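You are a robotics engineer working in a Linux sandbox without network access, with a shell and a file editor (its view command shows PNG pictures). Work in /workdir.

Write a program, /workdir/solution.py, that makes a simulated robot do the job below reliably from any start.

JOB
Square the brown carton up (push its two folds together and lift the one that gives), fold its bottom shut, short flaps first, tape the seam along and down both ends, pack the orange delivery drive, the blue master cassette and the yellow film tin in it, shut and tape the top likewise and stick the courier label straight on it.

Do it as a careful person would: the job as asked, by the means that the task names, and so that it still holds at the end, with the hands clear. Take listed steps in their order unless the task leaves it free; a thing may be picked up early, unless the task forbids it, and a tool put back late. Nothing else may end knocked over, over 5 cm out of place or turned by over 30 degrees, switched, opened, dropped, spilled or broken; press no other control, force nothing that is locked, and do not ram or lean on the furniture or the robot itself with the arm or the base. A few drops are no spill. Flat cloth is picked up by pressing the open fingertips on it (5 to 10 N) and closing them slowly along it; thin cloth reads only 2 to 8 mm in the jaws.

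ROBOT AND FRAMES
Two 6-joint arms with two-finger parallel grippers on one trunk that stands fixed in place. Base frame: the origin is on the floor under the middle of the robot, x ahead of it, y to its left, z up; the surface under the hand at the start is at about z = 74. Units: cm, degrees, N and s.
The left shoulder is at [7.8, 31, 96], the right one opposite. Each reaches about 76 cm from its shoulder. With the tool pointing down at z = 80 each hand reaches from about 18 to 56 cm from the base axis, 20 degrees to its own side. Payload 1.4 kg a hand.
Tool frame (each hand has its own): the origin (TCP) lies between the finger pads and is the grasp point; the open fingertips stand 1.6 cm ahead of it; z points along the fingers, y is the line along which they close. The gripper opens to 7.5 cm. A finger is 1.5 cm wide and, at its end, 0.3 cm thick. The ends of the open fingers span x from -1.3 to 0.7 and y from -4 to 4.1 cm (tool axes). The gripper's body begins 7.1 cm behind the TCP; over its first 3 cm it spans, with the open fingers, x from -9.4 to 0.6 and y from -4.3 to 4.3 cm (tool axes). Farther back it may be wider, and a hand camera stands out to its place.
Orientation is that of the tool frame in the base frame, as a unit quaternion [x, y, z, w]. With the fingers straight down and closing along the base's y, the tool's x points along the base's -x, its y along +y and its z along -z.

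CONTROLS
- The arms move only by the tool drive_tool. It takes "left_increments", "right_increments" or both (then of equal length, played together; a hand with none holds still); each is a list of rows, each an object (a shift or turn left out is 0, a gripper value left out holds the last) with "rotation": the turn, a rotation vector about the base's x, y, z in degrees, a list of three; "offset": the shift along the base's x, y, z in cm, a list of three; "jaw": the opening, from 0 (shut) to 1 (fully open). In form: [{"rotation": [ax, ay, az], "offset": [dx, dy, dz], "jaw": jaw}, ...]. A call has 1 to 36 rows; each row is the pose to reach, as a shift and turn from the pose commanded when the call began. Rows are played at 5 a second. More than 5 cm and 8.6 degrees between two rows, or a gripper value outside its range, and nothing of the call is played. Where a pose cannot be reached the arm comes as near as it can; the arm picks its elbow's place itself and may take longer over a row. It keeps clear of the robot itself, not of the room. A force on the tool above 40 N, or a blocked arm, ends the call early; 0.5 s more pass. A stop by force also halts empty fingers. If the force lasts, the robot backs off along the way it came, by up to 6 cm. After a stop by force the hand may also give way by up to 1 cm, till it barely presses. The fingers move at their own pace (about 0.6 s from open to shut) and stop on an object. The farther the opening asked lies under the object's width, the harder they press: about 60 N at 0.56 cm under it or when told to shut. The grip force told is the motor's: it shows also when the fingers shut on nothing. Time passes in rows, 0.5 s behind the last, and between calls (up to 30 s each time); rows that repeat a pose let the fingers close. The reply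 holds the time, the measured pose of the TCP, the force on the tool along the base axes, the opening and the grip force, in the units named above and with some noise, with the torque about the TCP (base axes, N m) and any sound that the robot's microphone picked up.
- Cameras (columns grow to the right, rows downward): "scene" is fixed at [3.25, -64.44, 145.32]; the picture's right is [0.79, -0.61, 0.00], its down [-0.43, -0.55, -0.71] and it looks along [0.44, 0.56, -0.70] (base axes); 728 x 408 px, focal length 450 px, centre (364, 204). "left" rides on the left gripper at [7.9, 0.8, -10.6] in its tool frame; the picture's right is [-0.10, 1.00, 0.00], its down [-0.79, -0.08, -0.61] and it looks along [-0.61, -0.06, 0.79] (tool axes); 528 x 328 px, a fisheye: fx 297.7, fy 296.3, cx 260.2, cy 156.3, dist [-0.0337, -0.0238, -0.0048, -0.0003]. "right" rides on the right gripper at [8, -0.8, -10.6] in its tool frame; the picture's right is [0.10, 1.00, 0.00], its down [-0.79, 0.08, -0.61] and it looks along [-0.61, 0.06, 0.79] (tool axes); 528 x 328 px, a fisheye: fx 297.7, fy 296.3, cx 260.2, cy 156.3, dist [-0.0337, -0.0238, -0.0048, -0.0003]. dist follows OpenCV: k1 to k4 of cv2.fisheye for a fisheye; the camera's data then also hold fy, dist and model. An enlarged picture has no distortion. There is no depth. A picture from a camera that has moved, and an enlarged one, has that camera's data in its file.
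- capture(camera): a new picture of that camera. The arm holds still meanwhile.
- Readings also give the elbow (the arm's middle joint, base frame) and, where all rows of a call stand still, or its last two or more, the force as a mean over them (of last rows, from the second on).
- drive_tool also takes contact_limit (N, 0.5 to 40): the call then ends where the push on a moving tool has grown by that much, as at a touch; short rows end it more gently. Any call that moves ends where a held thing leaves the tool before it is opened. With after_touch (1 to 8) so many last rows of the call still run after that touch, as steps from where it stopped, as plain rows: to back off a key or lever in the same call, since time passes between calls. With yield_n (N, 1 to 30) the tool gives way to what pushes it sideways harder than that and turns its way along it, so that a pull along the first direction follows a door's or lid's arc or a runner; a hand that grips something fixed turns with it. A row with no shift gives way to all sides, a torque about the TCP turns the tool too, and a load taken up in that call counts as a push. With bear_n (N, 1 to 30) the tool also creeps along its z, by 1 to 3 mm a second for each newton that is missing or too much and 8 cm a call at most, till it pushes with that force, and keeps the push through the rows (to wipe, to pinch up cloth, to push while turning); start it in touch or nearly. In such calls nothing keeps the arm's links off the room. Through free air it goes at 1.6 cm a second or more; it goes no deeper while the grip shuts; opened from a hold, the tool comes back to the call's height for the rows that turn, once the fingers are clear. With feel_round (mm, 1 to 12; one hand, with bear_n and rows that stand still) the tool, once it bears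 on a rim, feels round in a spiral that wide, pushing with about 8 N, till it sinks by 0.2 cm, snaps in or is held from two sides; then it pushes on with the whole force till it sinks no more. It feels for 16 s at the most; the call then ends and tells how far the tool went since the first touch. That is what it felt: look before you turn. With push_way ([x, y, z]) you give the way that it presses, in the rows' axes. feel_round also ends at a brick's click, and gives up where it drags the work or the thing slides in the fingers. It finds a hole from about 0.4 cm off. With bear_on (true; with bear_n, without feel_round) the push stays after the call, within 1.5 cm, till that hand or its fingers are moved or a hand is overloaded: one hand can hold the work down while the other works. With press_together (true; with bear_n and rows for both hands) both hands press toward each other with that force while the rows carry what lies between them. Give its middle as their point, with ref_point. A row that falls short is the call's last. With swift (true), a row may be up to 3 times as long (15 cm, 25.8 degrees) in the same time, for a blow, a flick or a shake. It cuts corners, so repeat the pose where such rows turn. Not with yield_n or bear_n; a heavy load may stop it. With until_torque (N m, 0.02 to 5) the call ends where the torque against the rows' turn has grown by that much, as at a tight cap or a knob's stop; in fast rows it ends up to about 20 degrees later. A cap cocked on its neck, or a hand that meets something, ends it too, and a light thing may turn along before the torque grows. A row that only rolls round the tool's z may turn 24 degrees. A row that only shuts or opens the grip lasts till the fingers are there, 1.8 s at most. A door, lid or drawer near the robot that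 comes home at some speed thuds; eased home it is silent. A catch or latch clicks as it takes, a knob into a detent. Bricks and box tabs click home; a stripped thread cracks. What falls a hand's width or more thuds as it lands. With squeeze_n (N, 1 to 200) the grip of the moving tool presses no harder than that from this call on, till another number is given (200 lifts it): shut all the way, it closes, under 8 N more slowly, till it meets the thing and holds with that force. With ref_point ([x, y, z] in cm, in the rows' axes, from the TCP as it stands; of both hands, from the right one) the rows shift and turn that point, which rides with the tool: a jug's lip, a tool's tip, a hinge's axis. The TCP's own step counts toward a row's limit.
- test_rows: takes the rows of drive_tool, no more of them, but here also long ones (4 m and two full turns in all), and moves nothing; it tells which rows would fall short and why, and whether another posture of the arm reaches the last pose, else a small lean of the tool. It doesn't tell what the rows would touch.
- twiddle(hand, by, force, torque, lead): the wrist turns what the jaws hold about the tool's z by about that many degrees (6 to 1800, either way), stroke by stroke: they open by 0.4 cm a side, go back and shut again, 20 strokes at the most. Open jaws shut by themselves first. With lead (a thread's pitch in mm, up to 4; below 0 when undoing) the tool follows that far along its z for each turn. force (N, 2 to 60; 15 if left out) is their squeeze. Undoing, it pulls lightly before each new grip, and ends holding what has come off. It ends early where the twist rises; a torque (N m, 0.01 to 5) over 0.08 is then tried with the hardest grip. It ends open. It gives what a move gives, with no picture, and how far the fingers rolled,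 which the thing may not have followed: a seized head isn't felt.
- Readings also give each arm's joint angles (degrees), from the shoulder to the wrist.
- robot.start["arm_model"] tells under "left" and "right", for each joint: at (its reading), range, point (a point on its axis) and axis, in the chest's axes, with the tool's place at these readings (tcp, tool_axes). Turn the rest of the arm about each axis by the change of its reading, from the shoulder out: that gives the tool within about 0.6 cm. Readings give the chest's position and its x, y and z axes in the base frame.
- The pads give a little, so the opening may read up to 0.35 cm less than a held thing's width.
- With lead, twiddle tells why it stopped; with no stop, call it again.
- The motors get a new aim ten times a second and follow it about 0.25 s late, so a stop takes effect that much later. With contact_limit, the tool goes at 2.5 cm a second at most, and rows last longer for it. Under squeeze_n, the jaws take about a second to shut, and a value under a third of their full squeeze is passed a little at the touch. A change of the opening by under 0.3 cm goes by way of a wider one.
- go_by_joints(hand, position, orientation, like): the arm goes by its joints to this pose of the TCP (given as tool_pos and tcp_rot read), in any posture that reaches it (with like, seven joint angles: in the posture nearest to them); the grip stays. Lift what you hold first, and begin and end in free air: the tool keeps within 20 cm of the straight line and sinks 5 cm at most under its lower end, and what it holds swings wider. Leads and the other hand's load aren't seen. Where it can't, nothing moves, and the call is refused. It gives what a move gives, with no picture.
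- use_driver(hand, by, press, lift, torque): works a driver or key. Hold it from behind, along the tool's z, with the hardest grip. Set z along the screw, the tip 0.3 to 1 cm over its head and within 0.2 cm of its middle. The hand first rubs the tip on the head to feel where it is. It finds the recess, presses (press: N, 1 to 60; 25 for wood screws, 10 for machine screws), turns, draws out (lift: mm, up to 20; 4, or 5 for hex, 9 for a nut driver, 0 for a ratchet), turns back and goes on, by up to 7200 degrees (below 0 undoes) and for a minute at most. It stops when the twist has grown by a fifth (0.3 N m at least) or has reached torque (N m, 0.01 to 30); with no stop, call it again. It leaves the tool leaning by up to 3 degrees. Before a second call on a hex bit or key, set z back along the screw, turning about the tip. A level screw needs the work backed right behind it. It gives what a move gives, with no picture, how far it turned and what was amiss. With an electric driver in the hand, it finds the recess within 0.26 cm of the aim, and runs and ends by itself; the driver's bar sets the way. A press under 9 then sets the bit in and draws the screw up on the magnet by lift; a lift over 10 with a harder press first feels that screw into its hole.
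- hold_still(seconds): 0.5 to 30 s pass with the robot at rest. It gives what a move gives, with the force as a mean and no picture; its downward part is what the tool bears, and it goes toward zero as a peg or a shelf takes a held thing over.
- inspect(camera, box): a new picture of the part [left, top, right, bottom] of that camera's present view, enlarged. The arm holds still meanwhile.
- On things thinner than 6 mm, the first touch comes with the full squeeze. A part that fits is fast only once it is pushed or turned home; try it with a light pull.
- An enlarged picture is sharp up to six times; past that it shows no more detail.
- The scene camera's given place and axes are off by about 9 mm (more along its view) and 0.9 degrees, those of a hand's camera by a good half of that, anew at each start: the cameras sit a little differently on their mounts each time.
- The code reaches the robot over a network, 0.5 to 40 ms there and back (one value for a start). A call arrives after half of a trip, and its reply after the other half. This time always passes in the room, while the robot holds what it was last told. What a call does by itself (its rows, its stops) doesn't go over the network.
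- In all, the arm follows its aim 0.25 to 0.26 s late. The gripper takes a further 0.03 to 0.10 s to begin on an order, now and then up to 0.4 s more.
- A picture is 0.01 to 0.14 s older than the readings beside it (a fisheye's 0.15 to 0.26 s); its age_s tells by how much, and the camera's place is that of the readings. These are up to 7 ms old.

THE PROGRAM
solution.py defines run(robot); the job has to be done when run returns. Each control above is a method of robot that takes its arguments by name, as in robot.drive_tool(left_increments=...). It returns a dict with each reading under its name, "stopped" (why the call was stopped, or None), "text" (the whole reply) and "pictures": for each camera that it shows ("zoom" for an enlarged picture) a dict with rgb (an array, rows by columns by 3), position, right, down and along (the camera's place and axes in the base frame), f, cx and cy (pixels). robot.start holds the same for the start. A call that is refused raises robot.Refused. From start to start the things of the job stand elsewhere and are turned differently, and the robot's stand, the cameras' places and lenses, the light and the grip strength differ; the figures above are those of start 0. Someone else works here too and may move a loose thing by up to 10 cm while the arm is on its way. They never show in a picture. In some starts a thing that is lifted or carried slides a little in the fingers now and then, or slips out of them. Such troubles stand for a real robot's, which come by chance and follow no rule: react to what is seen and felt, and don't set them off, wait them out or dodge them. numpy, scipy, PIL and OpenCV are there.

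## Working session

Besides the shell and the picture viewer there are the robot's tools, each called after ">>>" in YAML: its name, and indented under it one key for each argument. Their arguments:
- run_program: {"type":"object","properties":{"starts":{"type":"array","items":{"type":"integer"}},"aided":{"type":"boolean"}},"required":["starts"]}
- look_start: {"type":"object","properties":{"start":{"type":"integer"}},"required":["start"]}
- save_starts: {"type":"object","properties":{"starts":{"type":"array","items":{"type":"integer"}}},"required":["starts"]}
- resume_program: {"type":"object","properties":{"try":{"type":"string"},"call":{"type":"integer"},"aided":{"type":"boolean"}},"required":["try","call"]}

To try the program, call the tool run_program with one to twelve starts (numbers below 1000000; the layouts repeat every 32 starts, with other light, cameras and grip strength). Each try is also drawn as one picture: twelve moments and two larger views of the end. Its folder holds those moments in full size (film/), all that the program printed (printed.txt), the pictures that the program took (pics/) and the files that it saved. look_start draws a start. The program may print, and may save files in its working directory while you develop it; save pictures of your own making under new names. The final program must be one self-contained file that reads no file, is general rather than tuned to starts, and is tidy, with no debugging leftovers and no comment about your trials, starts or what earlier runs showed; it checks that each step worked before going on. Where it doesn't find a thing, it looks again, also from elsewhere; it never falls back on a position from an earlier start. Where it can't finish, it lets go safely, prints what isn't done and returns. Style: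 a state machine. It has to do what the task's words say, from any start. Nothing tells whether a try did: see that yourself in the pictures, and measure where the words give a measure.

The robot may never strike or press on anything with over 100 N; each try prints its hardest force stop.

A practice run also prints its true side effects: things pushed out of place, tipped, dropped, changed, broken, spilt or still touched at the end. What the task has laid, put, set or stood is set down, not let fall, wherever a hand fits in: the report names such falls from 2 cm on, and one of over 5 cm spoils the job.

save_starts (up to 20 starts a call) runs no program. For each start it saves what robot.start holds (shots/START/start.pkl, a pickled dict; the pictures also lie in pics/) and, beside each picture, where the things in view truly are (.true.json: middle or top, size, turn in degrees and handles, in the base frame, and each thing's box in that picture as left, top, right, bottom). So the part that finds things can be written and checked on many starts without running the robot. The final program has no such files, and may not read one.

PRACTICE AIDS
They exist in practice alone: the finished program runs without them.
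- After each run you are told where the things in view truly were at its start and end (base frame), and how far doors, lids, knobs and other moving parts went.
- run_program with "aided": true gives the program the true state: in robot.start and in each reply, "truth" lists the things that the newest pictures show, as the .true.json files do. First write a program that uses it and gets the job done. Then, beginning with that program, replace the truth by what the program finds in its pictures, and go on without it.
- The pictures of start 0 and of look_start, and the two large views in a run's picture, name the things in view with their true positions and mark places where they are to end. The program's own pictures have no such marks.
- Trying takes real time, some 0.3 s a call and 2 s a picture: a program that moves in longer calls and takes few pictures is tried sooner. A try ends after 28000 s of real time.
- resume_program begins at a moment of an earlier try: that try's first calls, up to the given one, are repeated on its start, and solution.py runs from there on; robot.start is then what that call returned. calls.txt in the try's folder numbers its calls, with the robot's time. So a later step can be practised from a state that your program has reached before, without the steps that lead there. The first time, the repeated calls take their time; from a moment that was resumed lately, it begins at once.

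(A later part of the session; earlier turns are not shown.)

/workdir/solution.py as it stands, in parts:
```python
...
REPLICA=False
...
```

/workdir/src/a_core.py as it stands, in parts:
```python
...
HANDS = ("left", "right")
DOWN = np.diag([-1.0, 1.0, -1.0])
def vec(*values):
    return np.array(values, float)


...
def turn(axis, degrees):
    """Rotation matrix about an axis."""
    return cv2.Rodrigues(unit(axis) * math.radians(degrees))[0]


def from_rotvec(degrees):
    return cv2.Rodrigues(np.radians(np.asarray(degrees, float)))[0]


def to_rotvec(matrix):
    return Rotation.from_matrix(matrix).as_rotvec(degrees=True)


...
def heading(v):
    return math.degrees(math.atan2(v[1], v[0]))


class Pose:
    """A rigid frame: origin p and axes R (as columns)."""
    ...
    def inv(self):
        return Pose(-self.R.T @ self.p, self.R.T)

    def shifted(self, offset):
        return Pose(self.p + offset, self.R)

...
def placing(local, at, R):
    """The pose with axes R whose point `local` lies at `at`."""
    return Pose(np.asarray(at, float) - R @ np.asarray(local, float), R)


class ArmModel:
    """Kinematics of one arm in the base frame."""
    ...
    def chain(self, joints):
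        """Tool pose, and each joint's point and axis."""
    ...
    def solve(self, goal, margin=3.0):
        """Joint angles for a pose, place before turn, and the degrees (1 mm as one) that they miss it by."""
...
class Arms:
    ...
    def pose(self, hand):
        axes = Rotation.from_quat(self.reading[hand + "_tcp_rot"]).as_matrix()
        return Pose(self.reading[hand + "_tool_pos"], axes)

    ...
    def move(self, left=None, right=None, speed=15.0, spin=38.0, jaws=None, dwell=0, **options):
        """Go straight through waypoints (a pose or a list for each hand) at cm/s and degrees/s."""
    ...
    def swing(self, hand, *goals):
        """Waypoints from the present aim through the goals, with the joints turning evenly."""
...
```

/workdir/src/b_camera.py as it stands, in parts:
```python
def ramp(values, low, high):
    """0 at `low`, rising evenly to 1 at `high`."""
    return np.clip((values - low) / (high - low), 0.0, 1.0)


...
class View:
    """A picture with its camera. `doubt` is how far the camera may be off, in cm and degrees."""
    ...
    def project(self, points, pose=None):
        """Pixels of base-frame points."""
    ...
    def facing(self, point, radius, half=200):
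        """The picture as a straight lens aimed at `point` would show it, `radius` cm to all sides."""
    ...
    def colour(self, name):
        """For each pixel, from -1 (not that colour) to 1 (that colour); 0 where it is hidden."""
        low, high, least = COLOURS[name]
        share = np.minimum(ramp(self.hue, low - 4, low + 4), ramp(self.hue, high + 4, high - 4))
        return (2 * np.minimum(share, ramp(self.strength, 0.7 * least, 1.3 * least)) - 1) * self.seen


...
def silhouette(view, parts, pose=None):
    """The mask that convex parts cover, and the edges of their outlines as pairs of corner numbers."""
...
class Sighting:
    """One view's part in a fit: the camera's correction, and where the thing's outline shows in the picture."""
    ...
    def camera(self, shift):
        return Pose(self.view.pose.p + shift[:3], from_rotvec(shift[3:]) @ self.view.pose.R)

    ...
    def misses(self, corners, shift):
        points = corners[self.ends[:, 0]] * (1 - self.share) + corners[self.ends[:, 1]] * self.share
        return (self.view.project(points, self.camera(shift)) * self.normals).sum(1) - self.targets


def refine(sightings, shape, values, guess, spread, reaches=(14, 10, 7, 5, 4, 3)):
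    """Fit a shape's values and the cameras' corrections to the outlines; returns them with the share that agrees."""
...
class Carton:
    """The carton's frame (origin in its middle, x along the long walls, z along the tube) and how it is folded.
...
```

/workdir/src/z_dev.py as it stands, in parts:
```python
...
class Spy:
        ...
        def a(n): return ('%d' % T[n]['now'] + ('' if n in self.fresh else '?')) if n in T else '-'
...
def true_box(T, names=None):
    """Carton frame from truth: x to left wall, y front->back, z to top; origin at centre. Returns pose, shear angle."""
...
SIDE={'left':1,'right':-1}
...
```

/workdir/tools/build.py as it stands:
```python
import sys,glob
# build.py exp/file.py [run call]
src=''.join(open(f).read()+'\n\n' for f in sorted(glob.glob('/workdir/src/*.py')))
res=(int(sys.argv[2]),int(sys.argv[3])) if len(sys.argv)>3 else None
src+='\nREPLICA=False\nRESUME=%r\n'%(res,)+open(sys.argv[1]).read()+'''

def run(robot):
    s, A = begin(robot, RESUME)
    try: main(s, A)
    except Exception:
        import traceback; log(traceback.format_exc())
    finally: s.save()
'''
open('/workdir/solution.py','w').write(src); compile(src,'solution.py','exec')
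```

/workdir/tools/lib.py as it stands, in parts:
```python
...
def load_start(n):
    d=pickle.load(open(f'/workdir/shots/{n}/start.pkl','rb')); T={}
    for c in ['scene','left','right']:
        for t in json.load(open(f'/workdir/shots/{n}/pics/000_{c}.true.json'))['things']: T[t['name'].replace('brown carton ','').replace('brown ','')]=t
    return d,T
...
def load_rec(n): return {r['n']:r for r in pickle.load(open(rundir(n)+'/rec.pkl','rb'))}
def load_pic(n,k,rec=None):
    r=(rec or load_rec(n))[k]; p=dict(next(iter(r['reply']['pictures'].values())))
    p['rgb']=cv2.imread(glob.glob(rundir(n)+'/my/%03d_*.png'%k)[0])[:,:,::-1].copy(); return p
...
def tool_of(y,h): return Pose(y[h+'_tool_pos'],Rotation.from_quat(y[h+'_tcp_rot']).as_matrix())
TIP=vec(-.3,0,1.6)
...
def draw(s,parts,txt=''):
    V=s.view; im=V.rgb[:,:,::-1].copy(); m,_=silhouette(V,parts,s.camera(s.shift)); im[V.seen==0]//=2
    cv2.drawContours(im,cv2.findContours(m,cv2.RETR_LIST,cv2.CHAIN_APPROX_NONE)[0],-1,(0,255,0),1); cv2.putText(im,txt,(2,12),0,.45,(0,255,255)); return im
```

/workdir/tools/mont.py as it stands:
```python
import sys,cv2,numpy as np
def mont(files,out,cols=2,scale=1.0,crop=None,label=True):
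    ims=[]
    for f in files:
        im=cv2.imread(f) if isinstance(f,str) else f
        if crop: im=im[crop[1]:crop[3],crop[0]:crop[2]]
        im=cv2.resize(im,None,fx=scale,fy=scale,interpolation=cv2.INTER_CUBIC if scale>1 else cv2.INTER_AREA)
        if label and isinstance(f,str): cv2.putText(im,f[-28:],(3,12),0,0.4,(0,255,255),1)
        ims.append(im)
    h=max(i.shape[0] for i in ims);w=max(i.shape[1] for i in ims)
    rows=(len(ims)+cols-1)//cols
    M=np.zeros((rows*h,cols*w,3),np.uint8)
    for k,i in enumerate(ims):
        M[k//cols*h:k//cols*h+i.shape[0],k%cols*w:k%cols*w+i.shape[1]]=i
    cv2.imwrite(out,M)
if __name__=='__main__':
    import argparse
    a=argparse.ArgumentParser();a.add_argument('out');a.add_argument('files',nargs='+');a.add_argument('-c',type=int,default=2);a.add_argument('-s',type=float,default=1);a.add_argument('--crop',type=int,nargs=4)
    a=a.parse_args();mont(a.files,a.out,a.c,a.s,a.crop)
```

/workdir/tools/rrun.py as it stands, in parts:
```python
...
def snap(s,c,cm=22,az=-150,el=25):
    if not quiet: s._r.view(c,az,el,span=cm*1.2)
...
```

View /workdir/tmp/a.png

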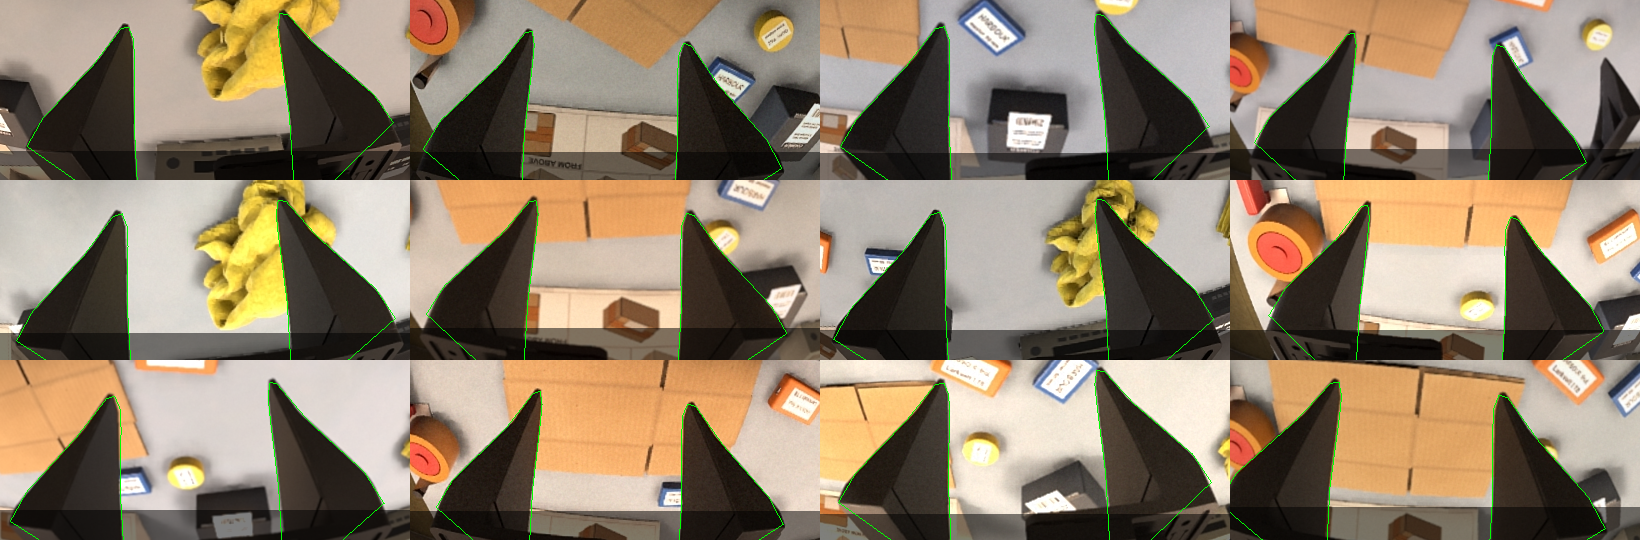

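```bash
cd /workdir && cat > tmp/cal2.py <<'EOF'
exec(open('/workdir/tools/lib.py').read())
def fingers(w):
    secs=[(1.6,0.3,.17,-0.7),(0.9,0.5,.28,-1.4),(-2,0.6,.8,-3.2),(-5,0.65,2.05,-5.1),(-6.3,0.65,2.25,-6.1)]; out=[]
    for sg in(1,-1):
        pts=[np.array([(x1,sg*(w/2+y),z),(x0,sg*w/2,z),(x1,sg*(w/2+0.4*y),z)]) for z,x1,y,x0 in secs]
        out+=[np.vstack(pts[:3]),np.vstack(pts[2:])]
    return out
D={}; ims=[]
for st in (1,3,4):
    d,T=load_start(st); rec=load_rec((38,st)); mount={}
    for h in HANDS:
        V=View.of(d['pictures'][h],(.35,.2)); V.pose=tool_of(d,h).inv()@V.pose; V.seen[int(V.project(vec(.6,0,-5.8))[1]):]=0
        s=Sighting(V,2*ramp(V.smooth.max(-1),120,60)-1); refine([s],lambda v:fingers(7.5),[],np.zeros(0),np.zeros(0),(25,18,14,10,7,5,4,3)); mount[h]=s.camera(s.shift)
    B,th=true_box(T); S=[]; last=None
    for k,r in rec.items():
        if 'left_tool_pos' in r['reply']: last=r['reply']
        if r['name']=='capture' and r['args']['camera']!='scene':
            h=r['args']['camera']; V=View.of(load_pic((38,st),k,rec),(1.5,5)); tool=tool_of(last,h); V.pose=tool@mount[h]
            m,_=silhouette(V,[tool@p for p in fingers(7.5)]); V.seen[cv2.dilate(m,np.ones((9,9),np.uint8))>0]=0; V.seen[235:]=0
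            parts=Carton(B,th).parts(); col=V.colour('card'); best=None
            s=Sighting(V,col)
            for step in (4,2,1):
                for it in range(6):
                    c=[s.shift+np.r_[0,0,0,e*step] for e in np.vstack([0*X,np.eye(3),-np.eye(3)])]
                    s.shift=max(c,key=lambda x:(silhouette(V,parts,s.camera(x))[0]*col).sum())
            sh=s.shift; P=s.camera(sh); F=V.facing(V.pose@(P.inv()@B.p),24,220); s=Sighting(F,F.colour('card')); s.shift=sh
            _,ag=refine([s],lambda v:parts,[],np.zeros(0),np.zeros(0),(25,18,14,10,7,5,4,3,3))
            cn=np.vstack(parts); m0=s.misses(cn,s.shift); J=np.array([s.misses(cn,s.shift+e)-m0 for e in .01*np.eye(6)])/.01; w=s.weights/(1+m0**2)**2
            S.append(dict(h=h,q=np.array(last[h+'_joint angles'])[ArmModel.USED],tool=tool,cam=V.pose,shift=s.shift,info=J*w@J.T/w.sum(),ag=ag,F=F,sight=s,parts=parts))
            if st==3: ims.append(draw(s,parts,'%.2f'%ag))
    D[st]=(S,{h:ArmModel(d['arm_model'][h],Pose(d['chest position'],np.array(d['chest axes']).T)) for h in HANDS},mount)
pickle.dump(D,open('tmp/cal2.pkl','wb')); mont(ims,'tmp/a.png',cols=8,scale=.5)
EOF
python3 tmp/cal2.py; cat > tmp/cal3.py <<'EOF'
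exec(open('/workdir/tools/lib.py').read())
D=pickle.load(open('tmp/cal2.pkl','rb'))
for st,(S,M,mount) in D.items():
  for h in HANDS:
    L=[s for s in S if s['h']==h and s['ag']>.5]
    def cam(s,x): return M[h].chain(s['q']+x[:6])[0]@M[h].chain(s['q'])[0].inv()@s['cam']
    def res(x,sig,raw=False):
        o=[]
        for s in L:
            P=cam(s,x); e=np.r_[P.p-s['cam'].p,to_rotvec(P.R@s['cam'].R.T)]-s['shift']; o.append(np.linalg.cholesky(s['info']+1e-6*np.eye(6)).T@e)
        return o if raw else np.r_[np.ravel(o),x/sig]
    r=least_squares(res,np.zeros(6),args=(vec(3,3,3,6,6,6),),loss='soft_l1')
    print(st,h,'offs',r.x,'rms px',np.round(np.linalg.norm(res(r.x,1,True),axis=1),1))
    for s in L:
        true=Pose(s['cam'].p+s['shift'][:3],from_rotvec(s['shift'][3:])@s['cam'].R)@mount[h].inv(); est=cam(s,r.x)@mount[h].inv()
        if st!=4: print('    ',s['q'].round(),'tip err',true@TIP-s['tool']@TIP,'after',true@TIP-est@TIP,'rot',to_rotvec(true.R@est.R.T).round(1))
EOF
python3 tmp/cal3.py
```

```text
Traceback (most recent call last):
  File "/workdir/tmp/cal2.py", line 13, in <module>
    s=Sighting(V,2*ramp(V.smooth.max(-1),120,60)-1); refine([s],lambda v:fingers(7.5),[],np.zeros(0),np.zeros(0),(25,18,14,10,7,5,4,3)); mount[h]=s.camera(s.shift)
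                                                     ~~~~~~^^^^^^^^^^^^^^^^^^^^^^^^^^^^^^^^^^^^^^^^^^^^^^^^^^^^^^^^^^^^^^^^^^^^^^^^^^^^
  File "/workdir/src/b_camera.py", line 169, in refine
    J[:size] = [sighting.misses(moved, sighting.shift) - misses for moved in corners[:-1]]
    ~^^^^^^^
ValueError: could not broadcast input array from shape (0,) into shape (0,117)
Traceback (most recent call last):
  File "/workdir/tmp/cal3.py", line 2, in <module>
    D=pickle.load(open('tmp/cal2.pkl','rb'))
                  ~~~~^^^^^^^^^^^^^^^^^^^^^
FileNotFoundError: [Errno 2] No such file or directory: 'tmp/cal2.pkl'
```

View /workdir/tmp/a.png

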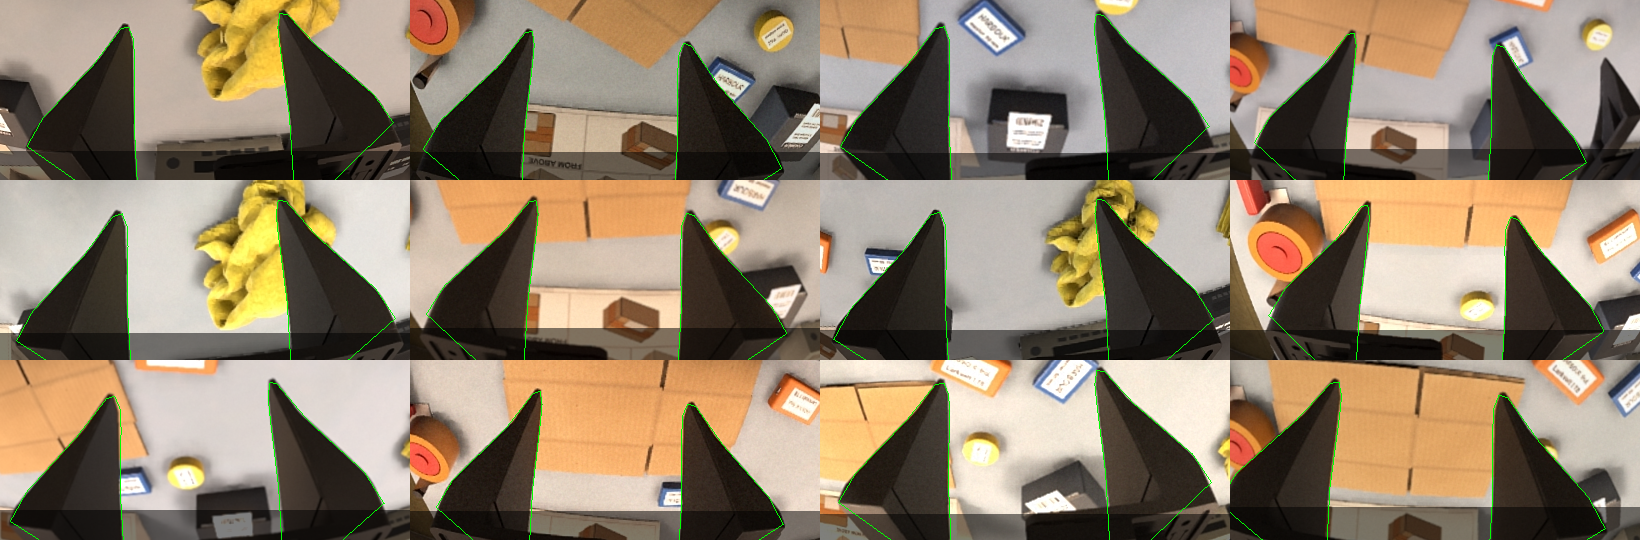

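```bash
cd /workdir && sed -i 's/,\[\],np.zeros(0),np.zeros(0),/,[0],vec(0),vec(1),/' tmp/cal2.py && python3 tmp/cal2.py; python3 tmp/cal3.py
```

```text
1 left offs [ 0.33 -0.17 -0.06 -2.5  -1.47  1.17] rms px [2.5 2.2 1.2 1.9 2.2 1.8 2.2 2.5]
     [ 72.  13.  97.  48. 106.  34.] tip err [-1.58 -1.57 -0.07] after [-1.21 -0.19 -0.48] rot [-0.5 -1.7  1. ]
     [ 53.   8. 109.  34.  84. -11.] tip err [-0.63 -0.62  0.55] after [-0.65  0.68 -0.04] rot [-0.8 -1.   0.2]
     [ 41.  37.  59.  71.  71. -56.] tip err [-0.39 -0.91  0.45] after [-0.64  0.35  0.04] rot [-0.  -0.9  0.9]
     [ 46.  47.  43.  79.  75. -53.] tip err [-0.31 -0.8   0.24] after [-0.47  0.51 -0.13] rot [-0.1 -0.8  1.2]
     [ 52.   8. 109.  34.  83. -11.] tip err [-0.5  -0.52  0.57] after [-0.51  0.78 -0.03] rot [-0.8 -0.7  0.4]
     [44. 14. 95. 49. 71. 19.] tip err [-0.81 -1.28  0.69] after [-0.98 -0.1   0.07] rot [-0.1 -1.3  1.4]
     [ 24.  21. 104.  41.  45.  -2.] tip err [-0.47 -0.44  0.75] after [-0.92  0.4   0.18] rot [-0.1 -1.5  1.2]
     [ 72.  13.  96.  48. 106.  34.] tip err [-1.61 -1.55 -0.13] after [-1.24 -0.18 -0.56] rot [-0.4 -1.7  0.9]
1 right offs [-1.46 -1.48  1.38 -0.92 -1.66 -1.29] rms px [1.5 1.3 1.3 0.4 1.3 1.4 4.4 1.9]
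     [ 26. -14. 110.  74.  92.  16.] tip err [-0.74  0.34 -0.04] after [-0.59  0.52  0.06] rot [-0.7 -0.5 -0.4]
     [ 12. -14. 114.  69.  84. -28.] tip err [-0.67  0.2   0.25] after [-0.54  0.33  0.36] rot [-0.8 -0.5 -0.5]
     [ 11.   4.  95.  79.  85. -64.] tip err [-0.21  0.03  0.19] after [-0.07  0.29  0.16] rot [-0.4 -0.5 -0. ]
     [ 36.  21.  79.  79. 105. -41.] tip err [-0.42 -0.34  0.02] after [-0.41  0.2  -0.03] rot [-0.3 -0.8 -0.3]
     [ 12. -14. 114.  69.  85. -28.] tip err [-0.62  0.17  0.27] after [-0.49  0.3   0.37] rot [-0.7 -0.5 -0.5]
     [-23. -21. 126.  71.  62. -26.] tip err [-0.33 -0.21  0.17] after [-0.35 -0.21  0.23] rot [ 0.2 -0.1 -0.2]
     [-46.  14. 116.  79.  52. -63.] tip err [-0.06 -0.98 -0.07] after [-0.13 -0.89 -0.19] rot [ 0.4 -0.1  0.2]
     [ 27. -14. 110.  74.  92.  17.] tip err [-0.79  0.4  -0.08] after [-0.64  0.58  0.02] rot [-0.7 -0.5 -0.4]
3 left offs [ 1.38 -0.54  0.91 -4.4   1.03 -3.85] rms px [2.  1.7 1.7 2.5 1.6 1.1 0.8 2.8]
     [ 70.  19.  89.  49. 106.  33.] tip err [-1.19 -1.88  0.54] after [-1.17 -0.43  0.03] rot [ 0.5 -1.3  1. ]
     [ 52.  14. 102.  36.  84. -11.] tip err [-0.23 -1.17  0.8 ] after [-0.77  0.26  0.22] rot [ 0.5 -0.6  1.2]
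     [ 41.  47.  41.  78.  71. -56.] tip err [ 0.13 -1.36  0.51] after [-0.75  0.43  0.18] rot [-0.4 -1.5  1.2]
     [ 46.  52.  34.  79.  75. -52.] tip err [ 0.15 -1.41  0.33] after [-0.6   0.49 -0.1 ] rot [ 0.3 -0.7  1.1]
     [ 52.  13. 102.  35.  83. -11.] tip err [-0.11 -1.16  0.92] after [-0.65  0.26  0.33] rot [ 0.2 -0.6  1. ]
     [44. 19. 87. 51. 71. 19.] tip err [-0.41 -1.41  0.61] after [-0.98 -0.18  0.44] rot [ 0.6 -0.9  1. ]
     [25. 25. 98. 42. 45.  0.] tip err [-0.18 -0.92 -0.02] after [-0.86 -0.03  0.27] rot [ 0.4 -1.   1.2]
     [ 71.  18.  89.  48. 106.  33.] tip err [-1.35 -1.96  0.57] after [-1.31 -0.51  0.04] rot [ 0.4 -1.2  0.9]
3 right offs [ 0.16 -0.05  0.28  1.83  1.65 -3.23] rms px [1.  0.4 3.7 3.8 0.5 2.4 1.5 1.1]
     [ 20. -12. 108.  74.  91.  10.] tip err [-0.76 -0.91 -0.17] after [-0.07  0.08 -0.06] rot [-0.2  0.  -0.2]
     [  5. -10. 111.  69.  83. -34.] tip err [-0.81 -0.38 -0.03] after [-0.05  0.34  0.09] rot [-0.6  0.  -0.3]
     [  7.   8.  91.  79.  85. -68.] tip err [-0.21 -0.62  0.17] after [ 0.44 -0.01  0.17] rot [ 0.   0.  -0.2]
     [ 32.  22.  78.  79. 106. -45.] tip err [-0.38 -1.14  0.61] after [-0.08 -0.32  0.33] rot [ 0.1 -1.2 -0.1]
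     [  5. -10. 111.  69.  83. -34.] tip err [-0.86 -0.39 -0.03] after [-0.11  0.34  0.07] rot [-0.7 -0.1 -0.4]
     [-27. -14. 121.  72.  61. -30.] tip err [-0.9   0.02 -0.43] after [ 0.1   0.21 -0.15] rot [0.2 0.1 0.3]
     [-46.  17. 110.  79.  52. -61.] tip err [-0.42  0.01 -0.14] after [ 0.48 -0.2  -0.15] rot [0.4 0.4 0.6]
     [ 20. -12. 108.  74.  91.  10.] tip err [-0.81 -0.9  -0.15] after [-0.13  0.09 -0.06] rot [-0.2 -0.  -0.1]
4 left offs [-0.93  0.27  0.28  0.94 -0.37 -3.03] rms px [1.3 0.9 0.7 1.2 0.8 1.2 3.1 0.7]
4 right offs [-0.49  0.12  0.86  0.68  0.75 -2.28] rms px [1.2 0.7 0.8 1.3 0.7 2.1 2.6 0.4]
```

View /workdir/tmp/a.png

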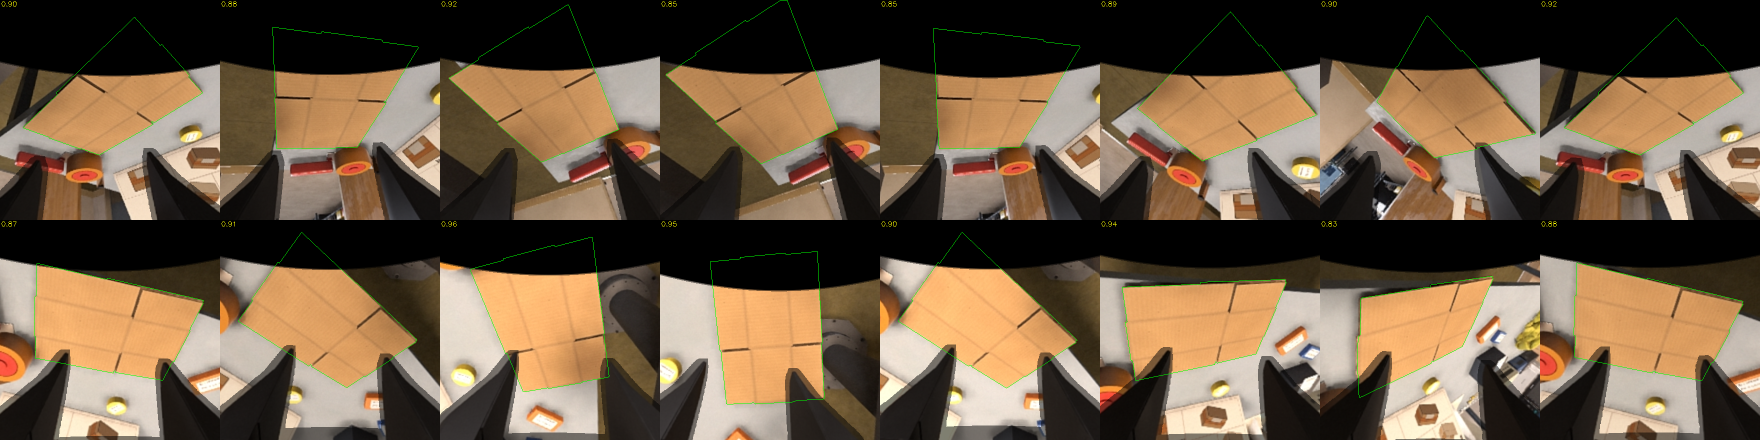

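```bash
cd /workdir && cat > exp/e27.py <<'EOF'
def viewing(target,dist,yaw,phi,b=0):
    R=turn(Z,yaw)@turn(Y,-phi)@turn(X,b)@DOWN
    return placing(vec(8,0,-10.6)+dist*(turn(Y,-24)@Z),target,R)
def main(s,A):
    B,th=true_box(s.T); Rz=turn(Z,heading(B.R[:,0])-90); c=B.p.copy(); c[2]=74.7
    park={h:placing(TIP,(28,42*SIDE[h],98),turn(Y,-15)@DOWN) for h in HANDS}
    A.move(**park)
    for h in HANDS:
        sg=SIDE[h]
        for u,v,dist,yaw,phi,b in ((0,6,45,-15,25,15),(7,11,32,0,15,0),(7,12,22,0,20,20),(7,12,23,0,20,45),(7,12,23,-20,50,10),(7,12,22,-60,15,0),(7,12,22,40,15,20),(-7,12,22,0,10,0),(-7,12,23,0,15,45),(-7,12,22,-70,20,0),(-5,10,32,-40,15,15),(7,-5,32,-20,20,30),(7,-11,25,-20,25,40),(7,12,22,0,20,20)):
            P=viewing(c+Rz@vec(u,sg*v,0),dist,sg*yaw,phi,-sg*b); q,miss=A.model[h].solve(P)
            if q[2]<35: continue
            A.move(**{h:A.swing(h,P)},dwell=2)
            if not REPLICA: s.capture(camera=h)
        A.move(**{h:A.swing(h,A.aim[h].shifted(12*Z),park[h])})
    if not REPLICA: s.capture(camera='scene'); snap(s,c,20)
EOF
python3 tools/rrun.py exp/e27.py 0 5 8 10 -q -h; python3 tools/build.py exp/e27.py
```

```text
0 
5 #12 stopped: force stop left ; #16 HIT gun_roll|right_finger0 4.4 ; #17 HIT gun_roll|right_finger0 7.7
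8 
10 #16 HIT gun_roll|right_finger0 4.0 ; #17 HIT gun_roll|right_finger0 4.8
```

```bash
cd /workdir && python3 tools/rrun.py exp/e27.py 2 7 -q -h; python3 tools/rrun.py exp/e27.py 5 | head -5
```

```text
2 
7 
== 5 mu 1.15 tor 0.001 fr 1.15 crease 1.02 mass 0.07 mut 0.475
  #12 stopped: force stop left
  #16 HIT gun_roll|right_finger0 4.4
  #17 HIT gun_roll|right_finger0 7.7
```

>>> run_program:
  starts: [0,2,7,8]
  aided: true

```text
start 0: the program ran to its end; ended at 70 s after 57 calls; force stops 0; side effects: none; picture: runs/039_start0/film.png
truly, at the start (base frame, cm): brown carton middle [39.5, -16.2, 74.2], turned -121.0 degrees; orange delivery drive middle [34.5, 9.1, 75.0], turned -132.0 degrees; brown carton inside top [35.9, -14.0, 80.8], turned -121.0 degrees; blue master cassette middle [55.0, -1.7, 74.8], turned 68.0 degrees; yellow film tin middle [45.7, 2.4, 75.0], turned -41.0 degrees; courier label middle [58.1, 12.9, 81.5], turned -97.0 degrees; brown carton left wall middle [41.3, -13.2, 74.8], turned to 2.0 degrees (shut 90.0, open 0.0); brown carton back wall middle [32.8, -27.3, 75.0], turned to 178.0 degrees (shut 90.0, open 0.0); brown carton front top flap middle [46.5, -20.4, 74.2], turned to 0.0 degrees (shut 90.0, open 0.0); brown carton left top flap middle [48.0, -17.2, 74.8], turned to 0.0 degrees (shut 90.0, open 0.0); brown carton front bottom flap middle [32.6, -12.0, 74.2], turned to 0.0 degrees (shut 90.0, open 0.0); yellow t-shirt middle [47.8, 56.3, 77.2], its own corners (two of the hem, then the upper outer ends) [[45.4, 53.6, 74.1], [46.4, 59.4, 74.1], [44.9, 65.4, 74.1], [52.4, 51.6, 74.1]], the middle of its top edge [49.0, 58.0, 79.8], 20% lying open; brown carton left bottom flap middle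 [34.7, -9.2, 74.8], turned to 0.0 degrees (shut 90.0, open 0.0); brown carton back top flap middle [39.8, -31.5, 75.0], turned to 0.0 degrees (shut 90.0, open 0.0); brown carton back bottom flap middle [25.9, -23.1, 75.0], turned to 0.0 degrees (shut 90.0, open 0.0); brown carton right wall middle [31.0, -30.4, 74.4], turned to 2.0 degrees (shut 90.0, open 0.0)
truly, at the end (base frame, cm): brown carton middle [39.5, -16.2, 74.2], turned -121.0 degrees; orange delivery drive middle [34.5, 9.1, 75.0], turned -132.0 degrees; brown carton inside top [35.9, -14.0, 80.8], turned -121.0 degrees; blue master cassette middle [55.0, -1.7, 74.8], turned 68.0 degrees; yellow film tin middle [45.7, 2.4, 75.0], turned -41.0 degrees; courier label middle [58.1, 12.9, 81.5], turned -97.0 degrees; brown carton right wall middle [31.0, -30.4, 74.4], turned to 2.0 degrees (shut 90.0, open 0.0); brown carton right top flap middle [37.7, -34.3, 74.4], turned to -0.0 degrees (shut 90.0, open 0.0); red tape gun middle [42.3, -43.7, 76.9], turned 6.0 degrees; brown carton back wall middle [32.8, -27.3, 75.0], turned to 178.0 degrees (shut 90.0, open 0.0); brown carton back top flap middle [39.8, -31.5, 75.0], turned to 0.0 degrees (shut 90.0, open 0.0); brown carton right bottom flap middle [24.4, -26.4, 74.4], turned to -0.0 degrees (shut 90.0, open 0.0); brown carton back bottom flap middle [25.9, -23.1, 75.0], turned to 0.0 degrees (shut 90.0, open 0.0); yellow t-shirt middle [47.8, 56.3, 77.2], its own corners (two of the hem, then the upper outer ends) [[45.4, 53.6, 74.1], [46.4, 59.4, 74.1], [44.9, 65.4, 74.1], [52.4, 51.6, 74.1]], the middle of its top edge [49.0, 58.0, 79.8], 20% lying open; brown carton front top flap middle [46.5, -20.4, 74.2], turned to 0.0 degrees (shut 90.0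, open 0.0); brown carton front bottom flap middle [32.6, -12.0, 74.2], turned to 0.0 degrees (shut 90.0, open 0.0)
truly, parts that move: brown carton left wall turns from 90 (shut) to 0 (open) degrees: 2 at the start, 2 to 2 on the way, 2 at the end; brown carton back wall turns from 90 (shut) to 0 (open) degrees: 178 at the start, 178 to 178 on the way, 178 at the end; brown carton front top flap turns from 90 (shut) to 0 (open) degrees: 0 at the start, 0 to 0 on the way, 0 at the end; brown carton left top flap turns from 90 (shut) to 0 (open) degrees: 0 at the start, 0 to 0 on the way, 0 at the end; brown carton front bottom flap turns from 90 (shut) to 0 (open) degrees: 0 at the start, 0 to 0 on the way, 0 at the end; brown carton left bottom flap turns from 90 (shut) to 0 (open) degrees: 0 at the start, 0 to 0 on the way, 0 at the end; brown carton back top flap turns from 90 (shut) to 0 (open) degrees: 0 at the start, 0 to 0 on the way, 0 at the end; brown carton back bottom flap turns from 90 (shut) to 0 (open) degrees: 0 at the start, 0 to 0 on the way, 0 at the end

start 2: the program ran to its end; ended at 65 s after 51 calls; force stops 0; side effects: none; picture: runs/039_start2/film.png
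truly, at the start (base frame, cm): brown carton middle [39.4, -21.0, 74.2], turned -83.0 degrees; orange delivery drive middle [31.7, -2.7, 75.0], turned -84.0 degrees; brown carton inside top [35.2, -21.5, 80.8], turned -83.0 degrees; blue master cassette middle [40.3, -2.5, 74.8], turned -101.0 degrees; yellow film tin middle [49.2, -4.3, 75.0], turned 149.0 degrees; courier label middle [57.5, 8.2, 81.5], turned -79.0 degrees; brown carton left bottom flap middle [31.3, -18.4, 74.8], turned to 0.0 degrees (shut 90.0, open 0.0); brown carton front bottom flap middle [31.3, -22.0, 74.2], turned to 0.0 degrees (shut 90.0, open 0.0); brown carton left wall middle [39.0, -17.5, 74.8], turned to 2.0 degrees (shut 90.0, open 0.0); brown carton back bottom flap middle [32.8, -34.9, 75.0], turned to 0.0 degrees (shut 90.0, open 0.0); brown carton left top flap middle [46.7, -16.6, 74.8], turned to 0.0 degrees (shut 90.0, open 0.0); brown carton back wall middle [40.9, -33.9, 75.0], turned to 178.0 degrees (shut 90.0, open 0.0); brown carton front top flap middle [47.5, -20.1, 74.2], turned to 0.0 degrees (shut 90.0, open 0.0); yellow t-shirt middle [47.8, 46.3, 77.2], its own corners (two of the hem, then the upper outer ends) [[45.4, 43.6, 74.1], [46.4, 49.4, 74.1], [44.9, 55.4, 74.1], [52.4, 41.6, 74.1]], the middle of its top edge [49.0, 48.0, 79.8], 20% lying open; brown carton back top flap middle [49.0, -33.0, 75.0], turned to 0.0 degrees (shut 90.0, open 0.0); carton leaflet middle [71.7, -25.0, 87.3], turned -88.0 degrees
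truly, at the end (base frame, cm): brown carton middle [39.4, -21.0, 74.2], turned -83.0 degrees; orange delivery drive middle [31.7, -2.7, 75.0], turned -84.0 degrees; brown carton inside top [35.2, -21.5, 80.8], turned -83.0 degrees; blue master cassette middle [40.3, -2.5, 74.8], turned -101.0 degrees; yellow film tin middle [49.2, -4.3, 75.0], turned 149.0 degrees; courier label middle [57.5, 8.2, 81.5], turned -79.0 degrees; brown carton back bottom flap middle [32.8, -34.9, 75.0], turned to 0.0 degrees (shut 90.0, open 0.0); brown carton back wall middle [40.9, -33.9, 75.0], turned to 178.0 degrees (shut 90.0, open 0.0); yellow t-shirt middle [47.8, 46.3, 77.2], its own corners (two of the hem, then the upper outer ends) [[45.4, 43.6, 74.1], [46.4, 49.4, 74.1], [44.9, 55.4, 74.1], [52.4, 41.6, 74.1]], the middle of its top edge [49.0, 48.0, 79.8], 20% lying open; red tape gun middle [42.5, -56.6, 76.9], turned 2.0 degrees; brown carton front bottom flap middle [31.3, -22.0, 74.2], turned to 0.0 degrees (shut 90.0, open 0.0); brown carton back top flap middle [49.0, -33.0, 75.0], turned to 0.0 degrees (shut 90.0, open 0.0); brown carton left bottom flap middle [31.3, -18.4, 74.8], turned to 0.0 degrees (shut 90.0, open 0.0); brown carton left wall middle [39.0, -17.5, 74.8], turned to 2.0 degrees (shut 90.0, open 0.0); brown carton front top flap middle [47.5, -20.1, 74.2], turned to 0.0 degrees (shut 90.0, open 0.0); brown carton left top flap middle [46.7, -16.6, 74.8], turned to 0.0 degrees (shut 90.0, open 0.0)
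truly, parts that move: brown carton left bottom flap turns from 90 (shut) to 0 (open) degrees: 0 at the start, 0 to 0 on the way, 0 at the end; brown carton front bottom flap turns from 90 (shut) to 0 (open) degrees: 0 at the start, 0 to 0 on the way, 0 at the end; brown carton left wall turns from 90 (shut) to 0 (open) degrees: 2 at the start, 2 to 2 on the way, 2 at the end; brown carton back bottom flap turns from 90 (shut) to 0 (open) degrees: 0 at the start, 0 to 0 on the way, 0 at the end; brown carton left top flap turns from 90 (shut) to 0 (open) degrees: 0 at the start, 0 to 0 on the way, 0 at the end; brown carton back wall turns from 90 (shut) to 0 (open) degrees: 178 at the start, 178 to 178 on the way, 178 at the end; brown carton front top flap turns from 90 (shut) to 0 (open) degrees: 0 at the start, 0 to 0 on the way, 0 at the end; brown carton back top flap turns from 90 (shut) to 0 (open) degrees: 0 at the start, 0 to 0 on the way, 0 at the end

start 7: the program ran to its end; ended at 75 s after 61 calls; force stops 0; side effects: none; picture: runs/039_start7/film.png
truly, at the start (base frame, cm): brown carton middle [38.5, -2.8, 74.2], turned -79.0 degrees; orange delivery drive middle [51.6, 28.0, 75.0], turned -88.0 degrees; brown carton inside top [34.4, -3.6, 80.8], turned -79.0 degrees; blue master cassette middle [37.4, 24.3, 74.8], turned -139.0 degrees; yellow film tin middle [60.0, 6.1, 75.0], turned -176.0 degrees; courier label middle [59.3, 22.2, 81.5], turned -86.0 degrees; brown carton front bottom flap middle [30.5, -4.3, 74.2], turned to 0.0 degrees (shut 90.0, open 0.0); brown carton back bottom flap middle [32.9, -17.1, 75.0], turned to 0.0 degrees (shut 90.0, open 0.0); brown carton left bottom flap middle [30.2,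 -0.8, 74.8], turned to 0.0 degrees (shut 90.0, open 0.0); brown carton back wall middle [40.9, -15.5, 75.0], turned to 178.0 degrees (shut 90.0, open 0.0); brown carton left wall middle [37.8, 0.7, 74.8], turned to 2.0 degrees (shut 90.0, open 0.0); brown carton right bottom flap middle [34.0, -20.4, 74.4], turned to -0.0 degrees (shut 90.0, open 0.0); brown carton right wall middle [41.6, -19.0, 74.4], turned to 2.0 degrees (shut 90.0, open 0.0); brown carton front top flap middle [46.5, -1.2, 74.2], turned to 0.0 degrees (shut 90.0, open 0.0); brown carton left top flap middle [45.4, 2.1, 74.8], turned to 0.0 degrees (shut 90.0, open 0.0); brown carton back top flap middle [48.9, -14.0, 75.0], turned to 0.0 degrees (shut 90.0, open 0.0)
truly, at the end (base frame, cm): brown carton middle [38.5, -2.8, 74.2], turned -79.0 degrees; orange delivery drive middle [51.6, 28.0, 75.0], turned -88.0 degrees; brown carton inside top [34.4, -3.6, 80.8], turned -79.0 degrees; blue master cassette middle [37.4, 24.3, 74.8], turned -139.0 degrees; yellow film tin middle [60.0, 6.1, 75.0], turned -176.0 degrees; courier label middle [59.3, 22.2, 81.5], turned -86.0 degrees; brown carton right bottom flap middle [34.0, -20.4, 74.4], turned to -0.0 degrees (shut 90.0, open 0.0); red tape gun middle [48.7, -35.6, 76.9], turned 4.0 degrees; brown carton back bottom flap middle [32.9, -17.1, 75.0], turned to 0.0 degrees (shut 90.0, open 0.0); brown carton right wall middle [41.6, -19.0, 74.4], turned to 2.0 degrees (shut 90.0, open 0.0); brown carton back wall middle [40.9, -15.5, 75.0], turned to 178.0 degrees (shut 90.0, open 0.0); brown carton right top flap middle [49.2, -17.5, 74.4], turned to -0.0 degrees (shut 90.0, open 0.0); yellow t-shirt middle [52.8, 66.3, 77.2], its own corners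 (two of the hem, then the upper outer ends) [[50.4, 63.6, 74.1], [51.4, 69.4, 74.1], [49.9, 75.4, 74.1], [57.4, 61.6, 74.1]], the middle of its top edge [54.0, 68.0, 79.8], 20% lying open; brown carton back top flap middle [48.9, -14.0, 75.0], turned to 0.0 degrees (shut 90.0, open 0.0); brown carton front bottom flap middle [30.5, -4.3, 74.2], turned to 0.0 degrees (shut 90.0, open 0.0)
truly, parts that move: brown carton front bottom flap turns from 90 (shut) to 0 (open) degrees: 0 at the start, 0 to 0 on the way, 0 at the end; brown carton back bottom flap turns from 90 (shut) to 0 (open) degrees: 0 at the start, 0 to 0 on the way, 0 at the end; brown carton left bottom flap turns from 90 (shut) to 0 (open) degrees: 0 at the start, 0 to 0 on the way, 0 at the end; brown carton back wall turns from 90 (shut) to 0 (open) degrees: 178 at the start, 178 to 178 on the way, 178 at the end; brown carton left wall turns from 90 (shut) to 0 (open) degrees: 2 at the start, 2 to 2 on the way, 2 at the end; brown carton right bottom flap turns from 90 (shut) to 0 (open) degrees: -0 at the start, -0 to -0 on the way, -0 at the end; brown carton right wall turns from 90 (shut) to 0 (open) degrees: 2 at the start, 2 to 2 on the way, 2 at the end; brown carton front top flap turns from 90 (shut) to 0 (open) degrees: 0 at the start, 0 to 0 on the way, 0 at the end

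start 8: the program ran to its end; ended at 57 s after 45 calls; force stops 0; side effects: none; picture: runs/039_start8/film.png
truly, at the start (base frame, cm): brown carton middle [50.8, -12.1, 74.2], turned -113.0 degrees; orange delivery drive middle [47.9, 9.6, 75.0], turned -103.0 degrees; brown carton inside top [46.9, -10.5, 80.8], turned -113.0 degrees; blue master cassette middle [60.4, 19.3, 74.8], turned 157.0 degrees; yellow film tin middle [70.9, -5.2, 75.0], turned -121.0 degrees; courier label middle [76.5, 15.0, 81.5], turned -113.0 degrees; brown carton back bottom flap middle [38.2, -21.0, 75.0], turned to 0.0 degrees (shut 90.0, open 0.0); brown carton front bottom flap middle [43.3, -9.0, 74.2], turned to 0.0 degrees (shut 90.0, open 0.0); brown carton right bottom flap middle [37.2, -24.3, 74.4], turned to -0.0 degrees (shut 90.0, open 0.0); brown carton left bottom flap middle [45.0, -5.9, 74.8], turned to 0.0 degrees (shut 90.0, open 0.0); brown carton back wall middle [45.7, -24.1, 75.0], turned to 178.0 degrees (shut 90.0, open 0.0); brown carton left wall middle [52.1, -8.9, 74.8], turned to 2.0 degrees (shut 90.0, open 0.0); brown carton back top flap middle [53.2, -27.3, 75.0], turned to 0.0 degrees (shut 90.0, open 0.0); brown carton front top flap middle [58.3, -15.3, 74.2], turned to 0.0 degrees (shut 90.0, open 0.0); brown carton left top flap middle [59.3, -11.9, 74.8], turned to 0.0 degrees (shut 90.0, open 0.0); yellow t-shirt middle [62.8, 56.3, 77.2], its own corners (two of the hem, then the upper outer ends) [[60.4, 53.6, 74.1], [61.4, 59.4, 74.1], [59.9, 65.4, 74.1], [67.4, 51.6, 74.1]], the middle of its top edge [64.0, 58.0, 79.8], 20% lying open
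truly, at the end (base frame, cm): brown carton middle [50.8, -12.1, 74.2], turned -113.0 degrees; orange delivery drive middle [47.9, 9.6, 75.0], turned -103.0 degrees; brown carton inside top [46.9, -10.5, 80.8], turned -113.0 degrees; blue master cassette middle [60.4, 19.3, 74.8], turned 157.0 degrees; yellow film tin middle [70.9, -5.2, 75.0], turned -121.0 degrees; courier label middle [76.5, 15.0, 81.5], turned -113.0 degrees; brown carton right bottom flap middle [37.2, -24.3, 74.4], turned to -0.0 degrees (shut 90.0, open 0.0); brown carton right wall middle [44.4, -27.4, 74.4], turned to 2.0 degrees (shut 90.0, open 0.0); brown carton back bottom flap middle [38.2, -21.0, 75.0], turned to 0.0 degrees (shut 90.0, open 0.0); brown carton back wall middle [45.7, -24.1, 75.0], turned to 178.0 degrees (shut 90.0, open 0.0); brown carton back top flap middle [53.2, -27.3, 75.0], turned to 0.0 degrees (shut 90.0, open 0.0); red tape gun middle [59.1, -45.0, 76.9], turned -1.0 degrees; brown carton front bottom flap middle [43.3, -9.0, 74.2], turned to 0.0 degrees (shut 90.0, open 0.0); yellow t-shirt middle [62.8, 56.3, 77.2], its own corners (two of the hem, then the upper outer ends) [[60.4, 53.6, 74.1], [61.4, 59.4, 74.1], [59.9, 65.4, 74.1], [67.4, 51.6, 74.1]], the middle of its top edge [64.0, 58.0, 79.8], 20% lying open
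truly, parts that move: brown carton back bottom flap turns from 90 (shut) to 0 (open) degrees: 0 at the start, 0 to 0 on the way, 0 at the end; brown carton front bottom flap turns from 90 (shut) to 0 (open) degrees: 0 at the start, 0 to 0 on the way, 0 at the end; brown carton right bottom flap turns from 90 (shut) to 0 (open) degrees: -0 at the start, -0 to -0 on the way, -0 at the end; brown carton left bottom flap turns from 90 (shut) to 0 (open) degrees: 0 at the start, 0 to 0 on the way, 0 at the end; brown carton back wall turns from 90 (shut) to 0 (open) degrees: 178 at the start, 178 to 178 on the way, 178 at the end; brown carton left wall turns from 90 (shut) to 0 (open) degrees: 2 at the start, 2 to 2 on the way, 2 at the end; brown carton back top flap turns from 90 (shut) to 0 (open) degrees: 0 at the start, 0 to 0 on the way, 0 at the end; brown carton front top flap turns from 90 (shut) to 0 (open) degrees: 0 at the start, 0 to 0 on the way, 0 at the end
```

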